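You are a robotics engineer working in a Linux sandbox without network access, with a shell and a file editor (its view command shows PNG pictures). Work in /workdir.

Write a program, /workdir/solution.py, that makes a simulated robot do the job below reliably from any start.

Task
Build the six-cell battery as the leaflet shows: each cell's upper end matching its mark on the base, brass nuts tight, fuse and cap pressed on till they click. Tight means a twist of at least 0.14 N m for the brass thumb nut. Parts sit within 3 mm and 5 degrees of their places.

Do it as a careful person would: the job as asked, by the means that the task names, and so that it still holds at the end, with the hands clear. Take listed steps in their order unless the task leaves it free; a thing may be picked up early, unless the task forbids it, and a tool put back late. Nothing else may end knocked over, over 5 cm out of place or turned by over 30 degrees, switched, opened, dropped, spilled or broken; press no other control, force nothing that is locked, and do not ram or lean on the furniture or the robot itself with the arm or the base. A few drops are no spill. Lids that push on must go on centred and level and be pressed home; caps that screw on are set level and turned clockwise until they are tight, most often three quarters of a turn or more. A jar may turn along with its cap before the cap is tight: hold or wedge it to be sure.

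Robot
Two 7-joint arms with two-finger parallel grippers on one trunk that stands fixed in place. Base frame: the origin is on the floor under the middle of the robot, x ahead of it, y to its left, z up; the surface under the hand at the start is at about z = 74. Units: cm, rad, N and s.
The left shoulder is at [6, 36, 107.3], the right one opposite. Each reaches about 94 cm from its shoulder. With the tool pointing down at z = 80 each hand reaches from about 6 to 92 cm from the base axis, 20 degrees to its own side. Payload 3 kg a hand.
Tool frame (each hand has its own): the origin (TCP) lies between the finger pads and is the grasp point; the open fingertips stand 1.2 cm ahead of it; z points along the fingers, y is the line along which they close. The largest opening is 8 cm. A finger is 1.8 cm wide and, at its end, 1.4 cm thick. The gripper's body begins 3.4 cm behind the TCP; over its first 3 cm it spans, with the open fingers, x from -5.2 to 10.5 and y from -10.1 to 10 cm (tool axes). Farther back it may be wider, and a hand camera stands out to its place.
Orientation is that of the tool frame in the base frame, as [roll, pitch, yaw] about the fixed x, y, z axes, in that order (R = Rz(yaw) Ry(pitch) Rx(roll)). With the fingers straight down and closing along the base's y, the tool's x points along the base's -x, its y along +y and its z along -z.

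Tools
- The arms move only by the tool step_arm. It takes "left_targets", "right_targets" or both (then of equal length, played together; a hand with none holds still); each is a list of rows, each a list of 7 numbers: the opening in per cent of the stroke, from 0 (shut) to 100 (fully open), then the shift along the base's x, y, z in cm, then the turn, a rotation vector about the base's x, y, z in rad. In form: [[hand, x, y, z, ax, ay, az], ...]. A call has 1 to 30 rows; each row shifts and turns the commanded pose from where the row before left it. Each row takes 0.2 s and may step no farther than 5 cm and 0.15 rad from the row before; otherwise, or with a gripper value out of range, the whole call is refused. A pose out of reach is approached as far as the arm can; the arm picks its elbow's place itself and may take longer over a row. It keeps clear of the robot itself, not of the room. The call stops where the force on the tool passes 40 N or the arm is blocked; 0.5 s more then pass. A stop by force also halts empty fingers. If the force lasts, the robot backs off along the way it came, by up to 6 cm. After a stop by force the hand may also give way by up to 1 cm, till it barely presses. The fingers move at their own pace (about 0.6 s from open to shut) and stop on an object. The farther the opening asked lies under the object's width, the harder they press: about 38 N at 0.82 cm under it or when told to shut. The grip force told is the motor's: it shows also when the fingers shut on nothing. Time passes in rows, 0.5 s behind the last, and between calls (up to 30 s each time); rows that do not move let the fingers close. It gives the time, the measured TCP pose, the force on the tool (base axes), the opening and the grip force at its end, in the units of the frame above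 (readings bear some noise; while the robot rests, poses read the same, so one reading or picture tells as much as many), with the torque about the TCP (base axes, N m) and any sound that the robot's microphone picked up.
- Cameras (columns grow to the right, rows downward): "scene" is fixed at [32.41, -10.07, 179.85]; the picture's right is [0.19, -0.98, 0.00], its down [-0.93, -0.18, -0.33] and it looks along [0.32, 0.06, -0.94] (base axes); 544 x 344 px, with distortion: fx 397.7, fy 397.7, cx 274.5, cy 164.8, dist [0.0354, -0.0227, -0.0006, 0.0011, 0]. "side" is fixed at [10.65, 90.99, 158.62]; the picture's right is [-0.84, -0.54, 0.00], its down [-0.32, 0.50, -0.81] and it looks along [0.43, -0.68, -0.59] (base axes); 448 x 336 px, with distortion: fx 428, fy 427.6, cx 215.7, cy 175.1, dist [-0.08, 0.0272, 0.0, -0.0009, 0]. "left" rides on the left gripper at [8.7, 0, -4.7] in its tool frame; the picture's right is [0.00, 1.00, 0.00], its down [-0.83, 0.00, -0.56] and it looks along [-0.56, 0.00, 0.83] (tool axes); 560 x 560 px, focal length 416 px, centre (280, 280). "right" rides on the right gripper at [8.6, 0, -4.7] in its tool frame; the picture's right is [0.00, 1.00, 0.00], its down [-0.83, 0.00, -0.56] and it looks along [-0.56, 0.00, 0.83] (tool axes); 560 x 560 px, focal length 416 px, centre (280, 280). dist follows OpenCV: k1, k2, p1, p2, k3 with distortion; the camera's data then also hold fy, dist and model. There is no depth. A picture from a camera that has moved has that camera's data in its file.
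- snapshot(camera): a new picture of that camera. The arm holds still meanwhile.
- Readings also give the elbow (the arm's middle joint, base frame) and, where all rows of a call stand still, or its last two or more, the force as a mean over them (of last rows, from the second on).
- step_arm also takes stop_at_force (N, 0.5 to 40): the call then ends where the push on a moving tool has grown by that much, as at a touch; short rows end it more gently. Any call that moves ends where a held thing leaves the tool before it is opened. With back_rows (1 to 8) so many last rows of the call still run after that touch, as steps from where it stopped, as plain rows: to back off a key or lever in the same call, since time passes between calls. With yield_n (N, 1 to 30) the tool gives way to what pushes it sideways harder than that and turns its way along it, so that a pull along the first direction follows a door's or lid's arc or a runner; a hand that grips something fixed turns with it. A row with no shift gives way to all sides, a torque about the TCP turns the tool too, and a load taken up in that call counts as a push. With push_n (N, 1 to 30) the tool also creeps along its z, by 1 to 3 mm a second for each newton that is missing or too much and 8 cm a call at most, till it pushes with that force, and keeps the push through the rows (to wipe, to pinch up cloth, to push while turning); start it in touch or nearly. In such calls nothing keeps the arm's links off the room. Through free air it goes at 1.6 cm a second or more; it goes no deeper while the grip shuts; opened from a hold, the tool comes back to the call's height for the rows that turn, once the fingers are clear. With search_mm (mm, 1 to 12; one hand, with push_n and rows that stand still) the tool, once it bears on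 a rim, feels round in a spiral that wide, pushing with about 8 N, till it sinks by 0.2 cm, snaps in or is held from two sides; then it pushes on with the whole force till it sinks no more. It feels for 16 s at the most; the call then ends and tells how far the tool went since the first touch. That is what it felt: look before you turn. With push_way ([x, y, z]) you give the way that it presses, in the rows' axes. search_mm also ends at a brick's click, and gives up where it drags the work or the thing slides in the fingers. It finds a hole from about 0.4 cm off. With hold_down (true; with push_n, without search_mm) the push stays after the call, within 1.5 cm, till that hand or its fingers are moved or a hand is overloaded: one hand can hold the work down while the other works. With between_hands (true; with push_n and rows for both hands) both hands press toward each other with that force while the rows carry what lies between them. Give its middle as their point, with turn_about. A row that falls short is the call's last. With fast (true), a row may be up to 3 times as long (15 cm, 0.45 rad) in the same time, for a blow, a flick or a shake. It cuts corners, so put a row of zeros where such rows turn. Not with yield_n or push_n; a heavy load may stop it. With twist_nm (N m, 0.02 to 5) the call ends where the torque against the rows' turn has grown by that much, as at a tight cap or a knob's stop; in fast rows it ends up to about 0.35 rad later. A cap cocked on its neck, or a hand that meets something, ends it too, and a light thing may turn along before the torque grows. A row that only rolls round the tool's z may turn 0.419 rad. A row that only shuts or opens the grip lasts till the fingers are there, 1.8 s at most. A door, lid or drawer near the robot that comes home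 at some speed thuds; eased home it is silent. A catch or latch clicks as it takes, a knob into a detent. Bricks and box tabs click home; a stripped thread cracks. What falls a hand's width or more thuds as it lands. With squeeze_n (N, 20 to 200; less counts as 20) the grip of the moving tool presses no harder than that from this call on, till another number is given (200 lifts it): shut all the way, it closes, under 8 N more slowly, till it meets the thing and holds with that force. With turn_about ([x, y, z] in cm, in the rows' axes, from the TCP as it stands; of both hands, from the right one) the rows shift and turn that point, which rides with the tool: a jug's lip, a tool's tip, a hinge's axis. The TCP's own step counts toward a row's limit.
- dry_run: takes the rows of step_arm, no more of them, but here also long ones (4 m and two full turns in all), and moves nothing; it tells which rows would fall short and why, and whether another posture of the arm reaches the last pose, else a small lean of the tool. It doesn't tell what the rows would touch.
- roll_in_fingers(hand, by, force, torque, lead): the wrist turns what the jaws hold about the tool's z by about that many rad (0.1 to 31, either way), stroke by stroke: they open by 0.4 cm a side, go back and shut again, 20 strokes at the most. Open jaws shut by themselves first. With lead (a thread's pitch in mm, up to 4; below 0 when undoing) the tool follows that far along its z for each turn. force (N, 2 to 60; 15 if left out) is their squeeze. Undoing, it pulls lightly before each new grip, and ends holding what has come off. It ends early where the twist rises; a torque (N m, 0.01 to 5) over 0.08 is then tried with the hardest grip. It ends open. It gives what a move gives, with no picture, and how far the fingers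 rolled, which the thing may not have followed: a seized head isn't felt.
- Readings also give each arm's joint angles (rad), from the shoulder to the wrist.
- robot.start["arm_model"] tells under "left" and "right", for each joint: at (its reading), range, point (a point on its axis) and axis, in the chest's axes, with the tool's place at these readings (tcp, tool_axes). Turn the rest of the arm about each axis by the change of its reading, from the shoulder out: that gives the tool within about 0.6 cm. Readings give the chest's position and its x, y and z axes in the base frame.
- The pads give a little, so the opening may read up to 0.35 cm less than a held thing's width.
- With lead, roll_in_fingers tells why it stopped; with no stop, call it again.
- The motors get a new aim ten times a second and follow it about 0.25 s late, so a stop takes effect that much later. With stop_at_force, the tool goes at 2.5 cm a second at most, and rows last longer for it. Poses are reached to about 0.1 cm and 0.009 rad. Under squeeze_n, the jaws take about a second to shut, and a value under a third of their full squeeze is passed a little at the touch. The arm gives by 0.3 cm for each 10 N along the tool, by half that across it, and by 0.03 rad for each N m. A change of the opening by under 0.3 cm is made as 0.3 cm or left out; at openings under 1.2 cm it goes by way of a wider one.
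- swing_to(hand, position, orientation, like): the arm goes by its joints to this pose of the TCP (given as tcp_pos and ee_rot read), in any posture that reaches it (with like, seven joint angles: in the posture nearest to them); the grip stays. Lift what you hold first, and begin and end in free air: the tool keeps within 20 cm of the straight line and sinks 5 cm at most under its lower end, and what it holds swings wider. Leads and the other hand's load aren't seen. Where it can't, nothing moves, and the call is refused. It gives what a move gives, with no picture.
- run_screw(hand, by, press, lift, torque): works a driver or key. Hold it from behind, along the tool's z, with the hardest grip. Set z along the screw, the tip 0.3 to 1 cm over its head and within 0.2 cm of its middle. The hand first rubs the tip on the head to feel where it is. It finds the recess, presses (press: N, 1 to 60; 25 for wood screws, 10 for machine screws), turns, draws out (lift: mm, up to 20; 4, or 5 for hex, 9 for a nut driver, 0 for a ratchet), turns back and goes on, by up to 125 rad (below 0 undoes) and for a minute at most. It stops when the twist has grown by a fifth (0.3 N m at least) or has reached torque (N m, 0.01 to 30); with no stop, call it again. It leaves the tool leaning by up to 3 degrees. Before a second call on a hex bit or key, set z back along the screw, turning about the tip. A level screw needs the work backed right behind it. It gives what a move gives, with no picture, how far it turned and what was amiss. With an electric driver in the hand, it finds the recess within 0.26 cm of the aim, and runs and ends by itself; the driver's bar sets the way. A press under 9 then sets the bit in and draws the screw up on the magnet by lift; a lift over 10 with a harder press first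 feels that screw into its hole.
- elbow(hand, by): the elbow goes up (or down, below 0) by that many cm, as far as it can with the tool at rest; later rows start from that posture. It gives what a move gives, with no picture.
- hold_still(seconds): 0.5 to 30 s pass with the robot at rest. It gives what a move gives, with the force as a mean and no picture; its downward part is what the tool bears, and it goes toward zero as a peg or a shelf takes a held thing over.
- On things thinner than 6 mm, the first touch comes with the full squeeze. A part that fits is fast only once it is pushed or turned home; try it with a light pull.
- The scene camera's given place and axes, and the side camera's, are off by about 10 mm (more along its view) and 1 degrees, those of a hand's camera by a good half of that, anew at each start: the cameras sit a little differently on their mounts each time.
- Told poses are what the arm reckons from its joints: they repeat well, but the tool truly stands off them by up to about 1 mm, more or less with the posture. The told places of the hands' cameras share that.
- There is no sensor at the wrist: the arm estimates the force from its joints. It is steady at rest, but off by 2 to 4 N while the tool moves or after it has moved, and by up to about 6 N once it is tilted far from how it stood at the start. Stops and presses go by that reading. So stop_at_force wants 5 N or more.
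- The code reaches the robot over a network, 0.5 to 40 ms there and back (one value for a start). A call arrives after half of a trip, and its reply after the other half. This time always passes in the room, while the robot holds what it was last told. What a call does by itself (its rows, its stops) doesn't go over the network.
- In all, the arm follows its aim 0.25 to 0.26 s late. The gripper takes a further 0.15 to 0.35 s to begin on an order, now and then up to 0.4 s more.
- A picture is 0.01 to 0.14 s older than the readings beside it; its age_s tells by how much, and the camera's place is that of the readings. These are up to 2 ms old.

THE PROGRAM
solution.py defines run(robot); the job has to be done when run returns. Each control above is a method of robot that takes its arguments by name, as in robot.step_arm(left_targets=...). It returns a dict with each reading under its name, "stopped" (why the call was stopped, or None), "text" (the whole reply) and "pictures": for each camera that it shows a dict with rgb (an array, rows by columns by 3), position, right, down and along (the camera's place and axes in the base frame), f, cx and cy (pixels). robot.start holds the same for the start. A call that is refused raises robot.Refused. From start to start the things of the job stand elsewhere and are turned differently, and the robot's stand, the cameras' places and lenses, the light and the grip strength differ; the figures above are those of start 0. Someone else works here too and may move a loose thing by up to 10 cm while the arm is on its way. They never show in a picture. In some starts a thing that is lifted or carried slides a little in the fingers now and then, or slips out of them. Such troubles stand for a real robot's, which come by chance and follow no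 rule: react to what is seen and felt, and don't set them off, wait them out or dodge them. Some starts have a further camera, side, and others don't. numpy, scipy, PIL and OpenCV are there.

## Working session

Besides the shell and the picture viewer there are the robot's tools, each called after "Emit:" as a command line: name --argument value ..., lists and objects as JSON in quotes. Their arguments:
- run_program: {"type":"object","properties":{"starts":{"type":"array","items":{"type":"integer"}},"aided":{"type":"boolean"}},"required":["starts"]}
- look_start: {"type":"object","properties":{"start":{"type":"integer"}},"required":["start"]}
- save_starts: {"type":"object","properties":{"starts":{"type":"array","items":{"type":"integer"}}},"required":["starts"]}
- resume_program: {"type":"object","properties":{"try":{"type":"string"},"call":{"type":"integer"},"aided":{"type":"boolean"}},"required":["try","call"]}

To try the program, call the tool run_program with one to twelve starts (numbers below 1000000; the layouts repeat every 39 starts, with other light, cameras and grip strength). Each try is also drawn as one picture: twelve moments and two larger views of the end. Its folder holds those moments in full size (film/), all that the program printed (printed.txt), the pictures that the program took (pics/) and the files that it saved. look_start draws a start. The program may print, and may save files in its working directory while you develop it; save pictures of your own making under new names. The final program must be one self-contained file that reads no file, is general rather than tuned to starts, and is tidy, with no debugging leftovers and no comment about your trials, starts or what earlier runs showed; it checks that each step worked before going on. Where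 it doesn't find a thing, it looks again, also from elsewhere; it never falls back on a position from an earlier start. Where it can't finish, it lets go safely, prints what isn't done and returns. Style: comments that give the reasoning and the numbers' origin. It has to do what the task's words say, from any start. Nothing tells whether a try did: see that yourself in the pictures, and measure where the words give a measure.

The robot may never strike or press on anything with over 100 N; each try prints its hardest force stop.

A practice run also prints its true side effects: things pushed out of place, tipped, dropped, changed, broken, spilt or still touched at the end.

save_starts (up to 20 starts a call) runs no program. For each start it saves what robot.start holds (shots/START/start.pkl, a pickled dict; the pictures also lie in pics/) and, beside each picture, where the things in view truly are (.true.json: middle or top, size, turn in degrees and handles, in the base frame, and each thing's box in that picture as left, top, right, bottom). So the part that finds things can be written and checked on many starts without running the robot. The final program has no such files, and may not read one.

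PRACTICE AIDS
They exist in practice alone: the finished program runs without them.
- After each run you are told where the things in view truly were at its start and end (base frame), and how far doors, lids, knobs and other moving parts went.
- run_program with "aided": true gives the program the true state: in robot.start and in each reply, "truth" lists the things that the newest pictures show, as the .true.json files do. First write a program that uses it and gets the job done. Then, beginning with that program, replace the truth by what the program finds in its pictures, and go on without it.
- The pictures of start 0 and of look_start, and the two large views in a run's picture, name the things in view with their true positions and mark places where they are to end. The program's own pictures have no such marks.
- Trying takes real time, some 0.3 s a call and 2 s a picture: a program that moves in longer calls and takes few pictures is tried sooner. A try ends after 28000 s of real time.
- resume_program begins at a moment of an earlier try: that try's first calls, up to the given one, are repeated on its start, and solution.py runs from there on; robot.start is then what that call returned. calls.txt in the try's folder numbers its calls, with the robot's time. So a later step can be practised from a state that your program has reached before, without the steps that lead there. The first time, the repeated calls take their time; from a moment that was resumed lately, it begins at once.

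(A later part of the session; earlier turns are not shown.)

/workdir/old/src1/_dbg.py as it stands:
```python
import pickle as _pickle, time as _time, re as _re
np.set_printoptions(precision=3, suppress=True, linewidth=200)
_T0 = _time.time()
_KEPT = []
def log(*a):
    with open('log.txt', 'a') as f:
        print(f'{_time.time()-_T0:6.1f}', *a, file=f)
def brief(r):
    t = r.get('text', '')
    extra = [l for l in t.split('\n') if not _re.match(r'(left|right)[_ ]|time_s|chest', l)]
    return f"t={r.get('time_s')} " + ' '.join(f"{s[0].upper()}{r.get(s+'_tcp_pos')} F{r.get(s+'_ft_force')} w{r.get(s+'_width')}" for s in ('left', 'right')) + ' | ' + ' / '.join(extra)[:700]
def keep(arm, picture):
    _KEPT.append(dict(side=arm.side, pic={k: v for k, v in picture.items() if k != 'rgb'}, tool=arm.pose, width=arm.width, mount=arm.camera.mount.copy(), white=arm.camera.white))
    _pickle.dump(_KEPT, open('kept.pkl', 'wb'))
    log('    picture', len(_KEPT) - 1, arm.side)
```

```bash
cd /workdir && ls && wc -l src/*.py && cat build.py
```

```text
build.py
dev.py
ds.py
exp
lg
lib0.py
ls_
mont.py
old
pics
runs
shots
slips.py
sm
solution.py
src
start0
t1.py
t2.py
t3.py
t4.py
t5.py
t6.py
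t7.py
tab.py
tbuilt.py
tfind.py
tfuse.py
tgrey.py
tl.py
tleaf.py
tlying.py
tlying2.py
tmp
tplan.py
troom.py
trouble.py
tview.py
why.py
zstat.py
    78 src/_dbg.py
    84 src/a_geometry.py
   327 src/b_vision.py
   126 src/c_parts.py
   200 src/d_find.py
   105 src/e_room.py
   270 src/f_arm.py
   427 src/g_plan.py
   328 src/h_job.py
   379 src/i_build.py
    12 src/z_run.py
  2336 total
import sys,glob
# python3 build.py [experiment.py] [--final]
final='--final' in sys.argv
args=[a for a in sys.argv[1:] if not a.startswith('--')]
parts=[open(f).read() for f in sorted(glob.glob('/workdir/src/[a-y]_*.py'))]
tail="".join(open(a).read() for a in args) if args else open('/workdir/src/z_run.py').read()
if not final: parts.insert(1,open('/workdir/src/_dbg.py').read())
s=''.join(p.rstrip('\n')+'\n\n\n' for p in parts)+tail
opt=dict(a[2:].split('=') for a in sys.argv[1:] if a.startswith('--') and '=' in a)
if 'resume' in opt:
    r,n=opt['resume'].split(':'); r=sorted(glob.glob(f'/workdir/runs/{r}*'))[0]; s=s.replace('RESUME = None',f'RESUME = ({r!r}, {n})'); print(r,n)
if '--quick' in sys.argv: s=s.replace('QUICK = False','QUICK = True')
if 'limit' in opt: s=s.replace('LIMIT = 1500','LIMIT = '+opt['limit'])
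if final: s=''.join(l for l in s.splitlines(True) if not l.rstrip().endswith('#DBG'))
open('/workdir/solution.py','w').write(s)
compile(s,'solution.py','exec'); print(len(s.splitlines()),'lines')
```

```bash
cd /workdir && cat src/a_geometry.py src/b_vision.py src/c_parts.py
```

```text
import copy
import itertools

import cv2
import numpy as np
from scipy import ndimage
from scipy.spatial import ConvexHull, cKDTree
from scipy.spatial.transform import Rotation

# ---------------------------------------------------------------------------
# Geometry. Lengths are in cm, angles in rad, poses are 4 x 4 matrices.
# ---------------------------------------------------------------------------

EX, EY, EZ = np.eye(3)
DEG = np.pi / 180


def unit(v):
    return v / np.maximum(np.linalg.norm(v, axis=-1, keepdims=True), 1e-12)


def wrap(angle):
    return (angle + np.pi) % (2 * np.pi) - np.pi


def turn(rotvec):
    return cv2.Rodrigues(np.asarray(rotvec, float))[0]


def rotvec_of(axes):
    return Rotation.from_matrix(axes).as_rotvec()


def pose(place=(0, 0, 0), axes=None):
    result = np.eye(4)
    result[:3, 3] = place
    if axes is not None:
        result[:3, :3] = axes
    return result


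def level(place, yaw):
    return pose(place, turn(EZ * yaw))


def inverse(p):
    return pose(-p[:3, :3].T @ p[:3, 3], p[:3, :3].T)


def apply(p, points):
    return np.asarray(points, float) @ p[:3, :3].T + p[:3, 3]


def shifted(p, shift):
    return pose(p[:3, 3] + shift, p[:3, :3])


def at_height(p, z):
    return shifted(p, EZ * (z - p[2, 3]))


def nudged(p, step):
    """The pose moved by step = (shift, rotation vector), in its own axes."""
    return p @ pose(step[:3], turn(step[3:]))


def difference(a, b):
    """The step that nudges pose a to pose b."""
    d = inverse(a) @ b
    return np.r_[d[:3, 3], rotvec_of(d[:3, :3])]


def yaw_of(p):
    return np.arctan2(p[1, 0], p[0, 0])


def tilt_of(p):
    return np.arccos(np.clip(p[2, 2], -1, 1))


def distance(a, b):
    return float(np.linalg.norm(np.asarray(a, float) - b))


# ---------------------------------------------------------------------------
# Pictures and colours
# ---------------------------------------------------------------------------

# Each paint: hue (degrees, middle and half width), range of saturation and range of
# brightness, all after dividing by the table top's colour as the same camera sees it.
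PAINTS = {
    'orange': ((23, 8), (0.58, 1.1), (0.25, 9)),
    'red': ((0, 11), (0.48, 1.1), (0.15, 9)),
    'brass': ((41, 12), (0.52, 1.1), (0.20, 9)),
    'green': ((133, 27), (0.28, 1.1), (0.12, 9)),
    'blue': ((220, 12), (0.42, 1.1), (0.18, 9)),
    'purple': ((272, 18), (0.28, 1.1), (0.18, 9)),
    'wood': ((37, 11), (0.22, 0.60), (0.20, 9)),
    'black': (None, (-1, 0.40), (-1, 0.42)),
    'grey': ((220, 40), (0.05, 0.22), (0.50, 9)),
    'metal': (None, (-1, 0.25), (0.30, 9)),
    'table': (None, (-1, 0.12), (0.62, 1.4)),
}


def ramp(value, low, high, soft):
    """1 well inside low..high, 0 well outside, one half on the limits."""
    return np.clip(np.minimum(value - low, high - value) / soft + 0.5, 0, 1)


def likeness(colours, paint):
    """How much balanced colours (an array of rows x columns x 3) look like a paint."""
    hue, saturation, value = np.moveaxis(cv2.cvtColor(colours, cv2.COLOR_RGB2HSV), -1, 0)
    hues, saturations, values = PAINTS[paint]
    result = ramp(saturation, *saturations, 0.06) * ramp(value, *values, 0.1)
    if hues:
        result *= ramp((hue - hues[0] + 180) % 360 - 180, -hues[1], hues[1], 5)
    return result


# A hand camera's usual told pose in its tool's frame, from the readings.
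CAMERA = pose((8.572, 0, -4.748), turn(-0.5975 * EY) @ turn(np.pi / 2 * EZ))


def table_colour(images):
    """The commonest bright colour: the table top, which fills most of any view from above."""
    pixels = np.log(np.concatenate([rgb[::8, ::8].reshape(-1, 3) for rgb in images]) + 1.0)
    bright = pixels[pixels.mean(1) > np.percentile(pixels.mean(1), 40)]
    colour = np.median(bright, axis=0)
    for _ in range(4):
        colour = np.median(bright[np.ptp(bright - colour, axis=1) < 0.15], axis=0)
    return np.exp(colour).astype(np.float32)


class Camera:
    """What is learnt about a hand camera: its told pose on the tool, the error of that, its idea of white."""

    def __init__(self):
        self.seat, self.mount = CAMERA, np.eye(4)
        self.white = np.full(3, 160, np.float32)
        self.calibrated = False


class View:
    """A hand camera's picture, its told pose, and its pose after the mount's correction."""

    def __init__(self, picture, camera, solids=()):
        axes = np.column_stack([picture[k] for k in ('right', 'down', 'along')])
        self.told = pose(picture['position'], Rotation.from_matrix(axes).as_matrix())
        self.camera = camera
        self.f = picture['f']
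        # The told centre counts from the picture's corner, arrays from the first pixel's middle.
        self.centre = np.array([picture['cx'], picture['cy']]) - 0.5
        self.rgb = picture['rgb']
        self.size = np.array(self.rgb.shape[1::-1])
        self.solids = list(solids)

    @property
    def tool(self):
        return self.told @ inverse(self.camera.seat)

    @property
    def pose(self):
        return self.told @ self.camera.mount

    def project(self, points):
        local = apply(inverse(self.pose), points)
        return self.centre + self.f * local[..., :2] / np.maximum(local[..., 2:], 1e-3)

    def ray(self, pixels):
        xy = (np.asarray(pixels, float) - self.centre) / self.f
        return unit(np.concatenate([xy, np.ones_like(xy[..., :1])], -1) @ self.pose[:3, :3].T)

    def inside(self, pixels, margin=2):
        return np.all((pixels > margin) & (pixels < self.size - 1 - margin), axis=-1)

    def colours(self, pixels):
        """Balanced colours at an array (rows x columns x 2) of pixel places."""
        return cv2.remap(self.rgb, pixels.astype(np.float32), None, cv2.INTER_LINEAR,
                         borderMode=cv2.BORDER_REPLICATE) / self.camera.white

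    def sees(self, points, solids=()):
        """Which points lie in the picture with no finger, nor any of solids, in front."""
        free = self.inside(self.project(points))
        for solid in [*self.solids, *solids]:
            free &= ~blocks(solid, points, self.pose[:3, 3])
        return free


# ---------------------------------------------------------------------------
# Shapes: every part is a few upright prisms, with rims (holes, prints) on top or underneath
# ---------------------------------------------------------------------------

def outline(length, width, radius=0.0, at=(0, 0), spacing=0.25):
    """Points round a rectangle with rounded corners, and the outward normals there."""
    points, normals = [], []
    half = np.array([length, width]) / 2 - radius
    for k, corner in enumerate([(1, 1), (-1, 1), (-1, -1), (1, -1)]):
        count = max(int(radius * np.pi / 2 / spacing), 3) if radius else 0
        for angle in (k + (np.arange(count) + 0.5) / max(count, 1)) * np.pi / 2:
            normal = np.array([np.cos(angle), np.sin(angle)])
            points.append(half * corner + radius * normal)
            normals.append(normal)
        normal = np.round([-np.sin(k * np.pi / 2), np.cos(k * np.pi / 2)])
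        along = np.array([-normal[1], normal[0]])
        span = 2 * half[k % 2]
        count = max(int(span / spacing), 2) if span > 1e-6 else 0
        for s in (np.arange(count) + 0.5) / max(count, 1) * span:
            points.append(half * corner + radius * normal + s * along)
            normals.append(normal)
    return np.array(points) + at, np.array(normals)


def circle(diameter, at=(0, 0)):
    return outline(diameter, diameter, diameter / 2, at, spacing=min(0.2, diameter / 6))


class Prism:
    def __init__(self, paint, length, width, low, high, radius=0.0, at=(0, 0), rims=(),
                 spacing=0.25, under=()):
        self.paint, self.low, self.high, self.radius = paint, low, high, radius
        self.rims, self.under = rims, under
        self.points, self.normals = outline(length, width, radius, at, spacing)
        self.spacing = spacing
        self.corners = at + np.array([(1, 1), (-1, 1), (-1, -1), (1, -1)]) * (
            np.array([length, width]) / 2 - radius)
        # For hiding what is behind it, eight sides are near enough to any outline.
        sides = np.array([(np.cos(a), np.sin(a), 0) for a in np.arange(8) * np.pi / 4])
        self.planes = np.vstack([sides, EZ, -EZ])
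        self.offsets = np.r_[(self.corners @ sides[:, :2].T).max(0) + radius, high, -low]

    def moved(self, x, z):
        other = copy.copy(self)
        other.low, other.high = self.low + z, self.high + z
        other.points, other.corners = self.points + (x, 0), self.corners + (x, 0)
        other.rims, other.under = [(points + (x, 0), normals) for points, normals in self.rims], ()
        other.offsets = self.offsets + self.planes @ (x, 0, z)
        return other

    def faces(self, spacing):
        """Rows of (point, outward normal) all over the prism, but not within its rims."""
        def within(xy, points, normals, margin):
            return np.all(xy @ normals.T < np.sum(points * normals, axis=1) + margin, axis=1)

        def spread(low, high):
            count = int((high - low) / spacing) + 1
            return low + (np.arange(count) + 0.5) / count * (high - low)

        xy = np.array(list(itertools.product(*map(spread, self.points.min(0), self.points.max(0)))))
        xy = xy[within(xy, self.points, self.normals, -0.05)]
        for rim in self.rims:
            xy = xy[~within(xy, *rim, 0.1)]
        rows = [np.c_[xy, np.tile([z, 0, 0, up], (len(xy), 1))] for z, up in ((self.high, 1), (self.low, -1))]
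        side = np.c_[self.points, self.normals][::max(int(spacing / self.spacing), 1)]
        rows += [np.insert(side, (2, 4), (z, 0), axis=1) for z in spread(self.low, self.high)]
        return np.vstack(rows)

    def solid(self, where, margin=0.0):
        planes = self.planes @ where[:3, :3].T
        return planes, self.offsets + planes @ where[:3, 3] + margin

    def edges(self, eye):
        """Rows of (point, tangent, way into the painted face, 1 if on the silhouette)."""
        rows = []

        def add(xy, z, normals, inward, outer):
            n = np.c_[normals, np.zeros(len(xy))]
            rows.append(np.c_[xy, np.full(len(xy), z), np.cross(EZ, n), inward(n),
                              np.broadcast_to(outer, len(xy))])

        facing = np.sum(self.normals * (eye[:2] - self.points), axis=1) > 0
        for z, out, rims in ((self.high, 1, self.rims), (self.low, -1, self.under)):
            if (eye[2] - z) * out > 0:
                add(self.points, z, self.normals, lambda n: -n, ~facing)
                for points, normals in rims:
                    add(points, z, normals, lambda n: n, 0)
            else:
                add(self.points[facing], z, self.normals[facing], lambda n: 0 * n - out * EZ, 1)
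        # The two upright lines where the sides turn away from the eye.
        way = self.corners - eye[:2]
        reach = np.linalg.norm(way, axis=1)
        heights = np.arange(self.low + 0.15, self.high - 0.1, 0.25)
        if reach.min() > self.radius + 0.3 and len(heights) > 2 and facing.any():
            ahead = np.arctan2(*way.mean(0)[::-1])
            bearing = wrap(np.arctan2(way[:, 1], way[:, 0]) - ahead)
            for side in (1, -1):
                grazing = side * bearing + np.arcsin(self.radius / reach)
                k = grazing.argmax()
                angle = ahead + side * (grazing[k] + np.pi / 2)
                normal = np.array([np.cos(angle), np.sin(angle), 0])
                foot = self.corners[k] + self.radius * normal[:2]
                rows.append(np.array([[*foot, z, *EZ, *-normal, 1] for z in heights]))
        return np.vstack(rows)


def rod(paint, diameter, low, high, at=(0, 0), rims=(), spacing=0.2, under=()):
    return Prism(paint, diameter, diameter, low, high, diameter / 2, at, rims, spacing, under)


def blocks(solid, points, eye):
    """Which of the sight lines from points to the eye pass through a convex solid."""
    planes, offsets = solid
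    room = offsets - points @ planes.T
    rate = (eye - points) @ planes.T
    when = room / np.where(np.abs(rate) < 1e-9, 1e-9, rate)
    enter = np.where(rate < -1e-9, when, 0).max(-1)
    leave = np.where(rate >= -1e-9, when, 1).min(-1)
    return np.maximum(enter, 0) < np.minimum(leave, 1)


# ---------------------------------------------------------------------------
# Fitting a shape's edges to pictures
# ---------------------------------------------------------------------------

def find_edges(view, shape, where, reach, hidden_by=()):
    """Search reach cm to both sides of each visible edge point for the edge in the picture.

    Returns rows of (point in the shape's frame, pixel found, normal in the picture,
    weight, offset from the expected pixel)."""
    eye = apply(inverse(where), view.pose[:3, 3])
    own = [prism.solid(where, -0.04) for prism in shape]
    found = [np.zeros((0, 9))]
    for k, prism in enumerate(shape):
        if prism.paint is None:
            continue
        edges = prism.edges(eye)
        edges = edges[view.sees(apply(where, edges[:, :3]), [*own[:k], *own[k + 1:], *hidden_by])]
        if not len(edges):
            continue
        pixel, ahead, inner = (view.project(apply(where, edges[:, :3] + 0.01 * step))
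                               for step in (0, edges[:, 3:6], edges[:, 6:9]))
        tangent = unit(ahead - pixel)
        normal = np.c_[tangent[:, 1], -tangent[:, 0]]
        normal *= -np.sign(np.sum(normal * (inner - pixel), axis=1, keepdims=True))
        scale = view.f / np.linalg.norm(edges[:, :3] - eye, axis=1).mean()
        span = max(reach * scale, 2.0)
        # Half-pixel steps along the normal; three lines side by side lessen the grain.
        steps = np.arange(-int(2 * span) - 6, int(2 * span) + 7) / 2
        lines = (pixel[:, None, None] + normal[:, None, None] * steps[:, None, None]
                 + tangent[:, None, None] * np.array([-1, 0, 1])[:, None])
        profile = view.colours(lines.reshape(len(pixel), -1, 2))
        profile = profile.reshape(len(pixel), -1, 3, 3).mean(2)
        painted = cv2.blur(likeness(profile, prism.paint), (3, 1))
        # The square root lets an edge between two dark colours count as well.
        soft = cv2.GaussianBlur(np.sqrt(profile + 0.02), (5, 1), 1.0)
        slope = np.linalg.norm(soft[:, 7:-5] - soft[:, 5:-7], axis=2)
        within, beyond = painted[:, 2:-10], painted[:, 10:-2]
        score = (np.sqrt(slope) * (0.1 + within) * (1 - 0.8 * beyond * edges[:, 9:])
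                 * np.exp(-0.5 * (steps[6:-6] / span) ** 2))
        peak = (slope[:, 1:-1] >= slope[:, :-2]) & (slope[:, 1:-1] >= slope[:, 2:])
        best = (score[:, 1:-1] * peak).argmax(1) + 1
        row = np.arange(len(best))
        before, top, after = (slope[row, best + i] for i in (-1, 0, 1))
        offset = steps[6 + best] + np.clip(
            0.25 * (after - before) / np.maximum(2 * top - before - after, 1e-6), -0.5, 0.5)
        # Sheen can wash the paint out, so a sharp edge counts for something without it.
        weight = (np.clip((top - 0.012) / 0.06, 0, 1) * (0.3 + 0.7 * within[row, best])
                  * peak[row, best - 1])
        pixel = pixel + normal * offset[:, None]
        found.append(np.c_[edges[:, :3], pixel, normal, weight * view.inside(pixel), offset])
    return np.vstack(found)


def edge_equations(view, where, found):
    """Misses in pixels, and their derivatives by a nudge of the shape and of the camera."""
    to_camera = inverse(view.pose) @ where
    local = apply(to_camera, found[:, :3])
    flat = local[:, :2] / local[:, 2:]
    normal = found[:, 5:7]
    miss = np.sum((view.centre + view.f * flat - found[:, 3:5]) * normal, axis=1)
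    by_point = view.f / local[:, 2:] * np.c_[normal, -np.sum(normal * flat, axis=1)]
    in_shape = by_point @ to_camera[:3, :3]
    return (miss, np.c_[in_shape, np.cross(found[:, :3], in_shape)],
            -np.c_[by_point, np.cross(local, by_point)])


def fit(shape, views, guess, spread, reaches, hidden_by=(), frame=None, with_mount=False):
    """The pose at which the shape's edges lie on the views' edges, and the share that do.

    spread tells how far the guess may be off along and about the axes of frame (or its own).
    with_mount also corrects the camera's mount, which all the views share."""
    where, camera = guess, views[0].camera
    seen_from = np.eye(4) if frame is None else inverse(frame) @ guess
    carry = np.eye(12)
    carry[:3, :3] = carry[3:6, 3:6] = seen_from[:3, :3]
    carry[:3, 3:6] = np.cross(seen_from[:3, 3], seen_from[:3, :3].T).T
    free = 12 if with_mount else 6
    # The mount is told to be off by some 6 mm, more along its view, and 0.6 degrees.
    prior = ((carry.T / np.r_[spread, 0.6, 0.6, 1.0, [0.012] * 3] ** 2) @ carry)[:free, :free]
    for reach in reaches:
        found = [find_edges(view, shape, where, reach, hidden_by) for view in views]
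        for _ in range(4):
            parts = [edge_equations(view, where, f) for view, f in zip(views, found)]
            miss, by_shape, by_camera = (np.concatenate(p) for p in zip(*parts))
            weight = np.concatenate(found)[:, 7]
            if weight.sum() < 5:
                return guess, 0.0
            # Cauchy weights, as wide as the better half of the misses.
            width = max(np.median(np.abs(miss[weight > 0.5 * weight.max()])) * 1.5, 0.4)
            weight = weight / (width ** 2 + miss ** 2) / 4
            slopes = np.c_[by_shape, by_camera][:, :free]
            off = np.r_[difference(guess, where), difference(np.eye(4), camera.mount)][:free]
            step = -np.linalg.solve((slopes.T * weight) @ slopes + prior, slopes.T @ (weight * miss) + prior @ off)
            where = nudged(where, step[:6])
            if with_mount:
                camera.mount = nudged(camera.mount, step[6:])
    # An edge counts within a pixel, or from close by within the 0.4 mm that the shapes are good to.
    near = np.abs(miss) < np.maximum(0.04 * np.linalg.norm(by_shape[:, :3], axis=1), 1.0)
    return where, float(np.mean(near & (np.concatenate(found)[:, 7] > 0.25)))


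# ---------------------------------------------------------------------------
# The kit, as measured in close-up pictures. In each part's frame z is up from its
# underside, and x runs along the battery.
# ---------------------------------------------------------------------------

TABLE = 74.0


class Kind:
    """A kind of part: its prisms, the main body first.

    alike: how many turns about its z look the same (0 if it is round).
    sign: the prism that gives it away from above.
    floor: the least score that counts as a find; a clear view scores twice that."""

    def __init__(self, name, shape, alike, sign=0, floor=0.36):
        self.name, self.shape, self.alike, self.sign, self.floor = name, shape, alike, sign, floor
        self.faces = [prism.faces(0.25) for prism in shape]
        self.surface = np.vstack(self.faces)[:, :3]
        self.middle = np.r_[shape[0].corners.mean(0), (shape[0].low + shape[0].high) / 2]
        self.corners = self.surface[ConvexHull(self.surface).vertices]
        self.long = np.ptp(self.surface[:, 0]) > 10

    def lie(self, where):
        """The part's pose in the frame of the side that it rests on: its own frame if it is upright.

        Otherwise that frame's origin is under its middle, and its top points along x, or down."""
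        up = where[2, :3]
        if not toppled(where):
            return np.eye(4)
        side = unit(up * (1, 1, 0))
        if self.alike:
            side = np.sign(side) * np.eye(3)[np.abs(side).argmax()]
        axes = turn(np.pi * EX) if up[2] < -0.7 else np.array([EZ, np.cross(side, EZ), side])
        return pose(-np.r_[axes[:2] @ self.middle, (self.corners @ axes[2]).min()], axes)

    def rest_frame(self, where):
        return where @ inverse(self.lie(where))

    def flat(self, where, height=None):
        """The nearest pose that rests flat on a side: at a height, or with the middle where it is."""
        lie = self.lie(where)
        frame = level(apply(where, self.middle), yaw_of(self.rest_frame(where))) @ pose(-apply(lie, self.middle))
        return (frame if height is None else at_height(frame, height)) @ lie

    def over_table(self, where):
        return shifted(where, max(TABLE - apply(where, self.corners)[:, 2].min(), 0) * EZ)

    def lies(self):
        """The ways to rest: upright, on a side, upside down. The fuse looks the same on both faces."""
        turns = [0 * EX, np.pi / 2 * EY, *[np.pi / 2 * EX] * bool(self.alike), *[np.pi * EX] * (self is not FUSE)]
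        return [self.lie(pose(axes=turn(rotvec))) for rotvec in turns]

    def turned(self, where, rotvec):
        """The pose turned about the part's middle, in the axes of its rest frame."""
        return where @ pose(self.middle, turn(rotvec @ self.lie(where)[:3, :3])) @ pose(-self.middle)


def toppled(where):
    return where[2, 2] < 0.7


POST_X, POST_TOP, NUT_SEAT = 8.2, 10.8, 10.0
CELL_X = np.arange(6) * 2.4 - 6
MARK_Y = -2.0
SOCKET_X, FUSE_X = -4.0, 3.2
POST_HOLES = [circle(0.56, (x, 0)) for x in (-POST_X, POST_X)]
POSTS = [rod('metal', 0.5, 1.0, POST_TOP - 0.1, (x, 0)) for x in (-POST_X, POST_X)]


def cell(name, bottom, top):
    return Kind(name, [rod('green', 2.1, 1.1, 5.9), rod(bottom, 2.1, 0.08, 1.1), rod(top, 2.1, 5.9, 6.9),
                       rod(top, 1.9, 6.95, 7.0, rims=[circle(0.96)])], 0, sign=2, floor=0.24)


BASE = Kind('base', [Prism('orange', 19.2, 5.2, 0.2, 1.0, 0.6,
                           rims=[outline(1.8, 0.9, 0, (x, MARK_Y)) for x in CELL_X]), *POSTS], 1)
LINK = Kind('link strip', [Prism('blue', 18, 2.8, 0, 0.6, 0.3, rims=[
    *POST_HOLES, *[outline(3.8, 1.2, 0.45, (x, 0)) for x in (-4.8, 0, 4.8)]])], 2)
BLACK = Kind('black holder', [Prism('black', 18, 2.8, 0, 1.2, 0.3, rims=[
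    *POST_HOLES, *[circle(2.17, (x, 0)) for x in CELL_X]])], 2)
GREY = Kind('grey holder', [Prism('grey', 18, 2.8, 0, 1.2, 0.3, rims=[
    *POST_HOLES, *[circle(1.58, (x, 0)) for x in CELL_X]])], 2)
BOARD = Kind('contact board', [
    Prism('green', 18, 2.8, 0, 0.2, 0.3, rims=[*POST_HOLES, *[outline(0.84, 1.4, 0, (x, 0)) for x in (-6.4, 6.4)]]),
    Prism('brass', 1.6, 0.84, 0.2, 2.0, 0.05, (SOCKET_X, 0), spacing=0.15),
    Prism('black', 3.6, 1.4, 0.2, 1.7, 0.1, (FUSE_X, 0))], 1, floor=0.3)
COVER = Kind('cover', [Prism('orange', 18.4, 3.2, 0, 1.0, 0.5, rims=[
    *POST_HOLES, outline(1.72, 0.95, 0, (SOCKET_X, 0)), outline(3.76, 1.52, 0, (FUSE_X, 0))])], 1)
# Cells are named for the end that is up: red is plus, black is minus.
PLUS, MINUS = cell('plus cell', 'black', 'red'), cell('minus cell', 'red', 'black')
NUT = Kind('nut', [rod('brass', 1.98, 0.38, 1.12, spacing=0.15),
                   rod('brass', 1.3, 0, 0.38, spacing=0.15, under=[circle(0.61)]),
                   rod('brass', 1.88, 1.14, 1.2, rims=[circle(0.61)], spacing=0.1)], 0)
CAP = Kind('cap', [Prism('red', 2.15, 1.35, 0.03, 1.56, 0.17, spacing=0.12, under=[outline(1.7, 0.92, spacing=0.12)])],
           2, floor=0.42)
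# The fuse is described lying flat, with its blades along +y; FUSE_UP stands it on its body's foot.
FUSE = Kind('fuse', [Prism('purple', 2.85, 1.95, 0.03, 0.87, 0.05, (0, -0.6), spacing=0.15),
                     *[Prism('metal', 0.8, 1.2, 0.39, 0.51, 0, (x, 1.0), spacing=0.15) for x in (-0.8, 0.8)]], 1)
FUSE_UP = pose(axes=turn(-np.pi / 2 * EX)) @ pose((0, -0.4, -0.45))
CELLS, SMALL = (PLUS, MINUS), (NUT, CAP, FUSE)
# Tall parts come first: knowing them tells which views of the others are hidden.
KIT = (*CELLS, LINK, BLACK, GREY, BOARD, COVER, *SMALL)


class Part:
    def __init__(self, kind, where):
        self.kind, self.pose = kind, where
        # Whether it has been measured from close by, and found to lie flat.
        self.inspected, self.square = False, False

    @property
    def middle(self):
        return apply(self.pose, self.kind.middle)

    @property
    def points(self):
        return apply(self.pose, self.kind.surface)

    def solids(self, margin=0.1):
        shape = [rod(None, 2.1, 0, 7)] if self.kind in CELLS else self.kind.shape
        return [prism.solid(self.pose, margin) for prism in shape]

    def gap(self, points):
        """The least distance from this part's surface to any of the points."""
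        return np.min(cKDTree(self.points).query(points)[0])
```

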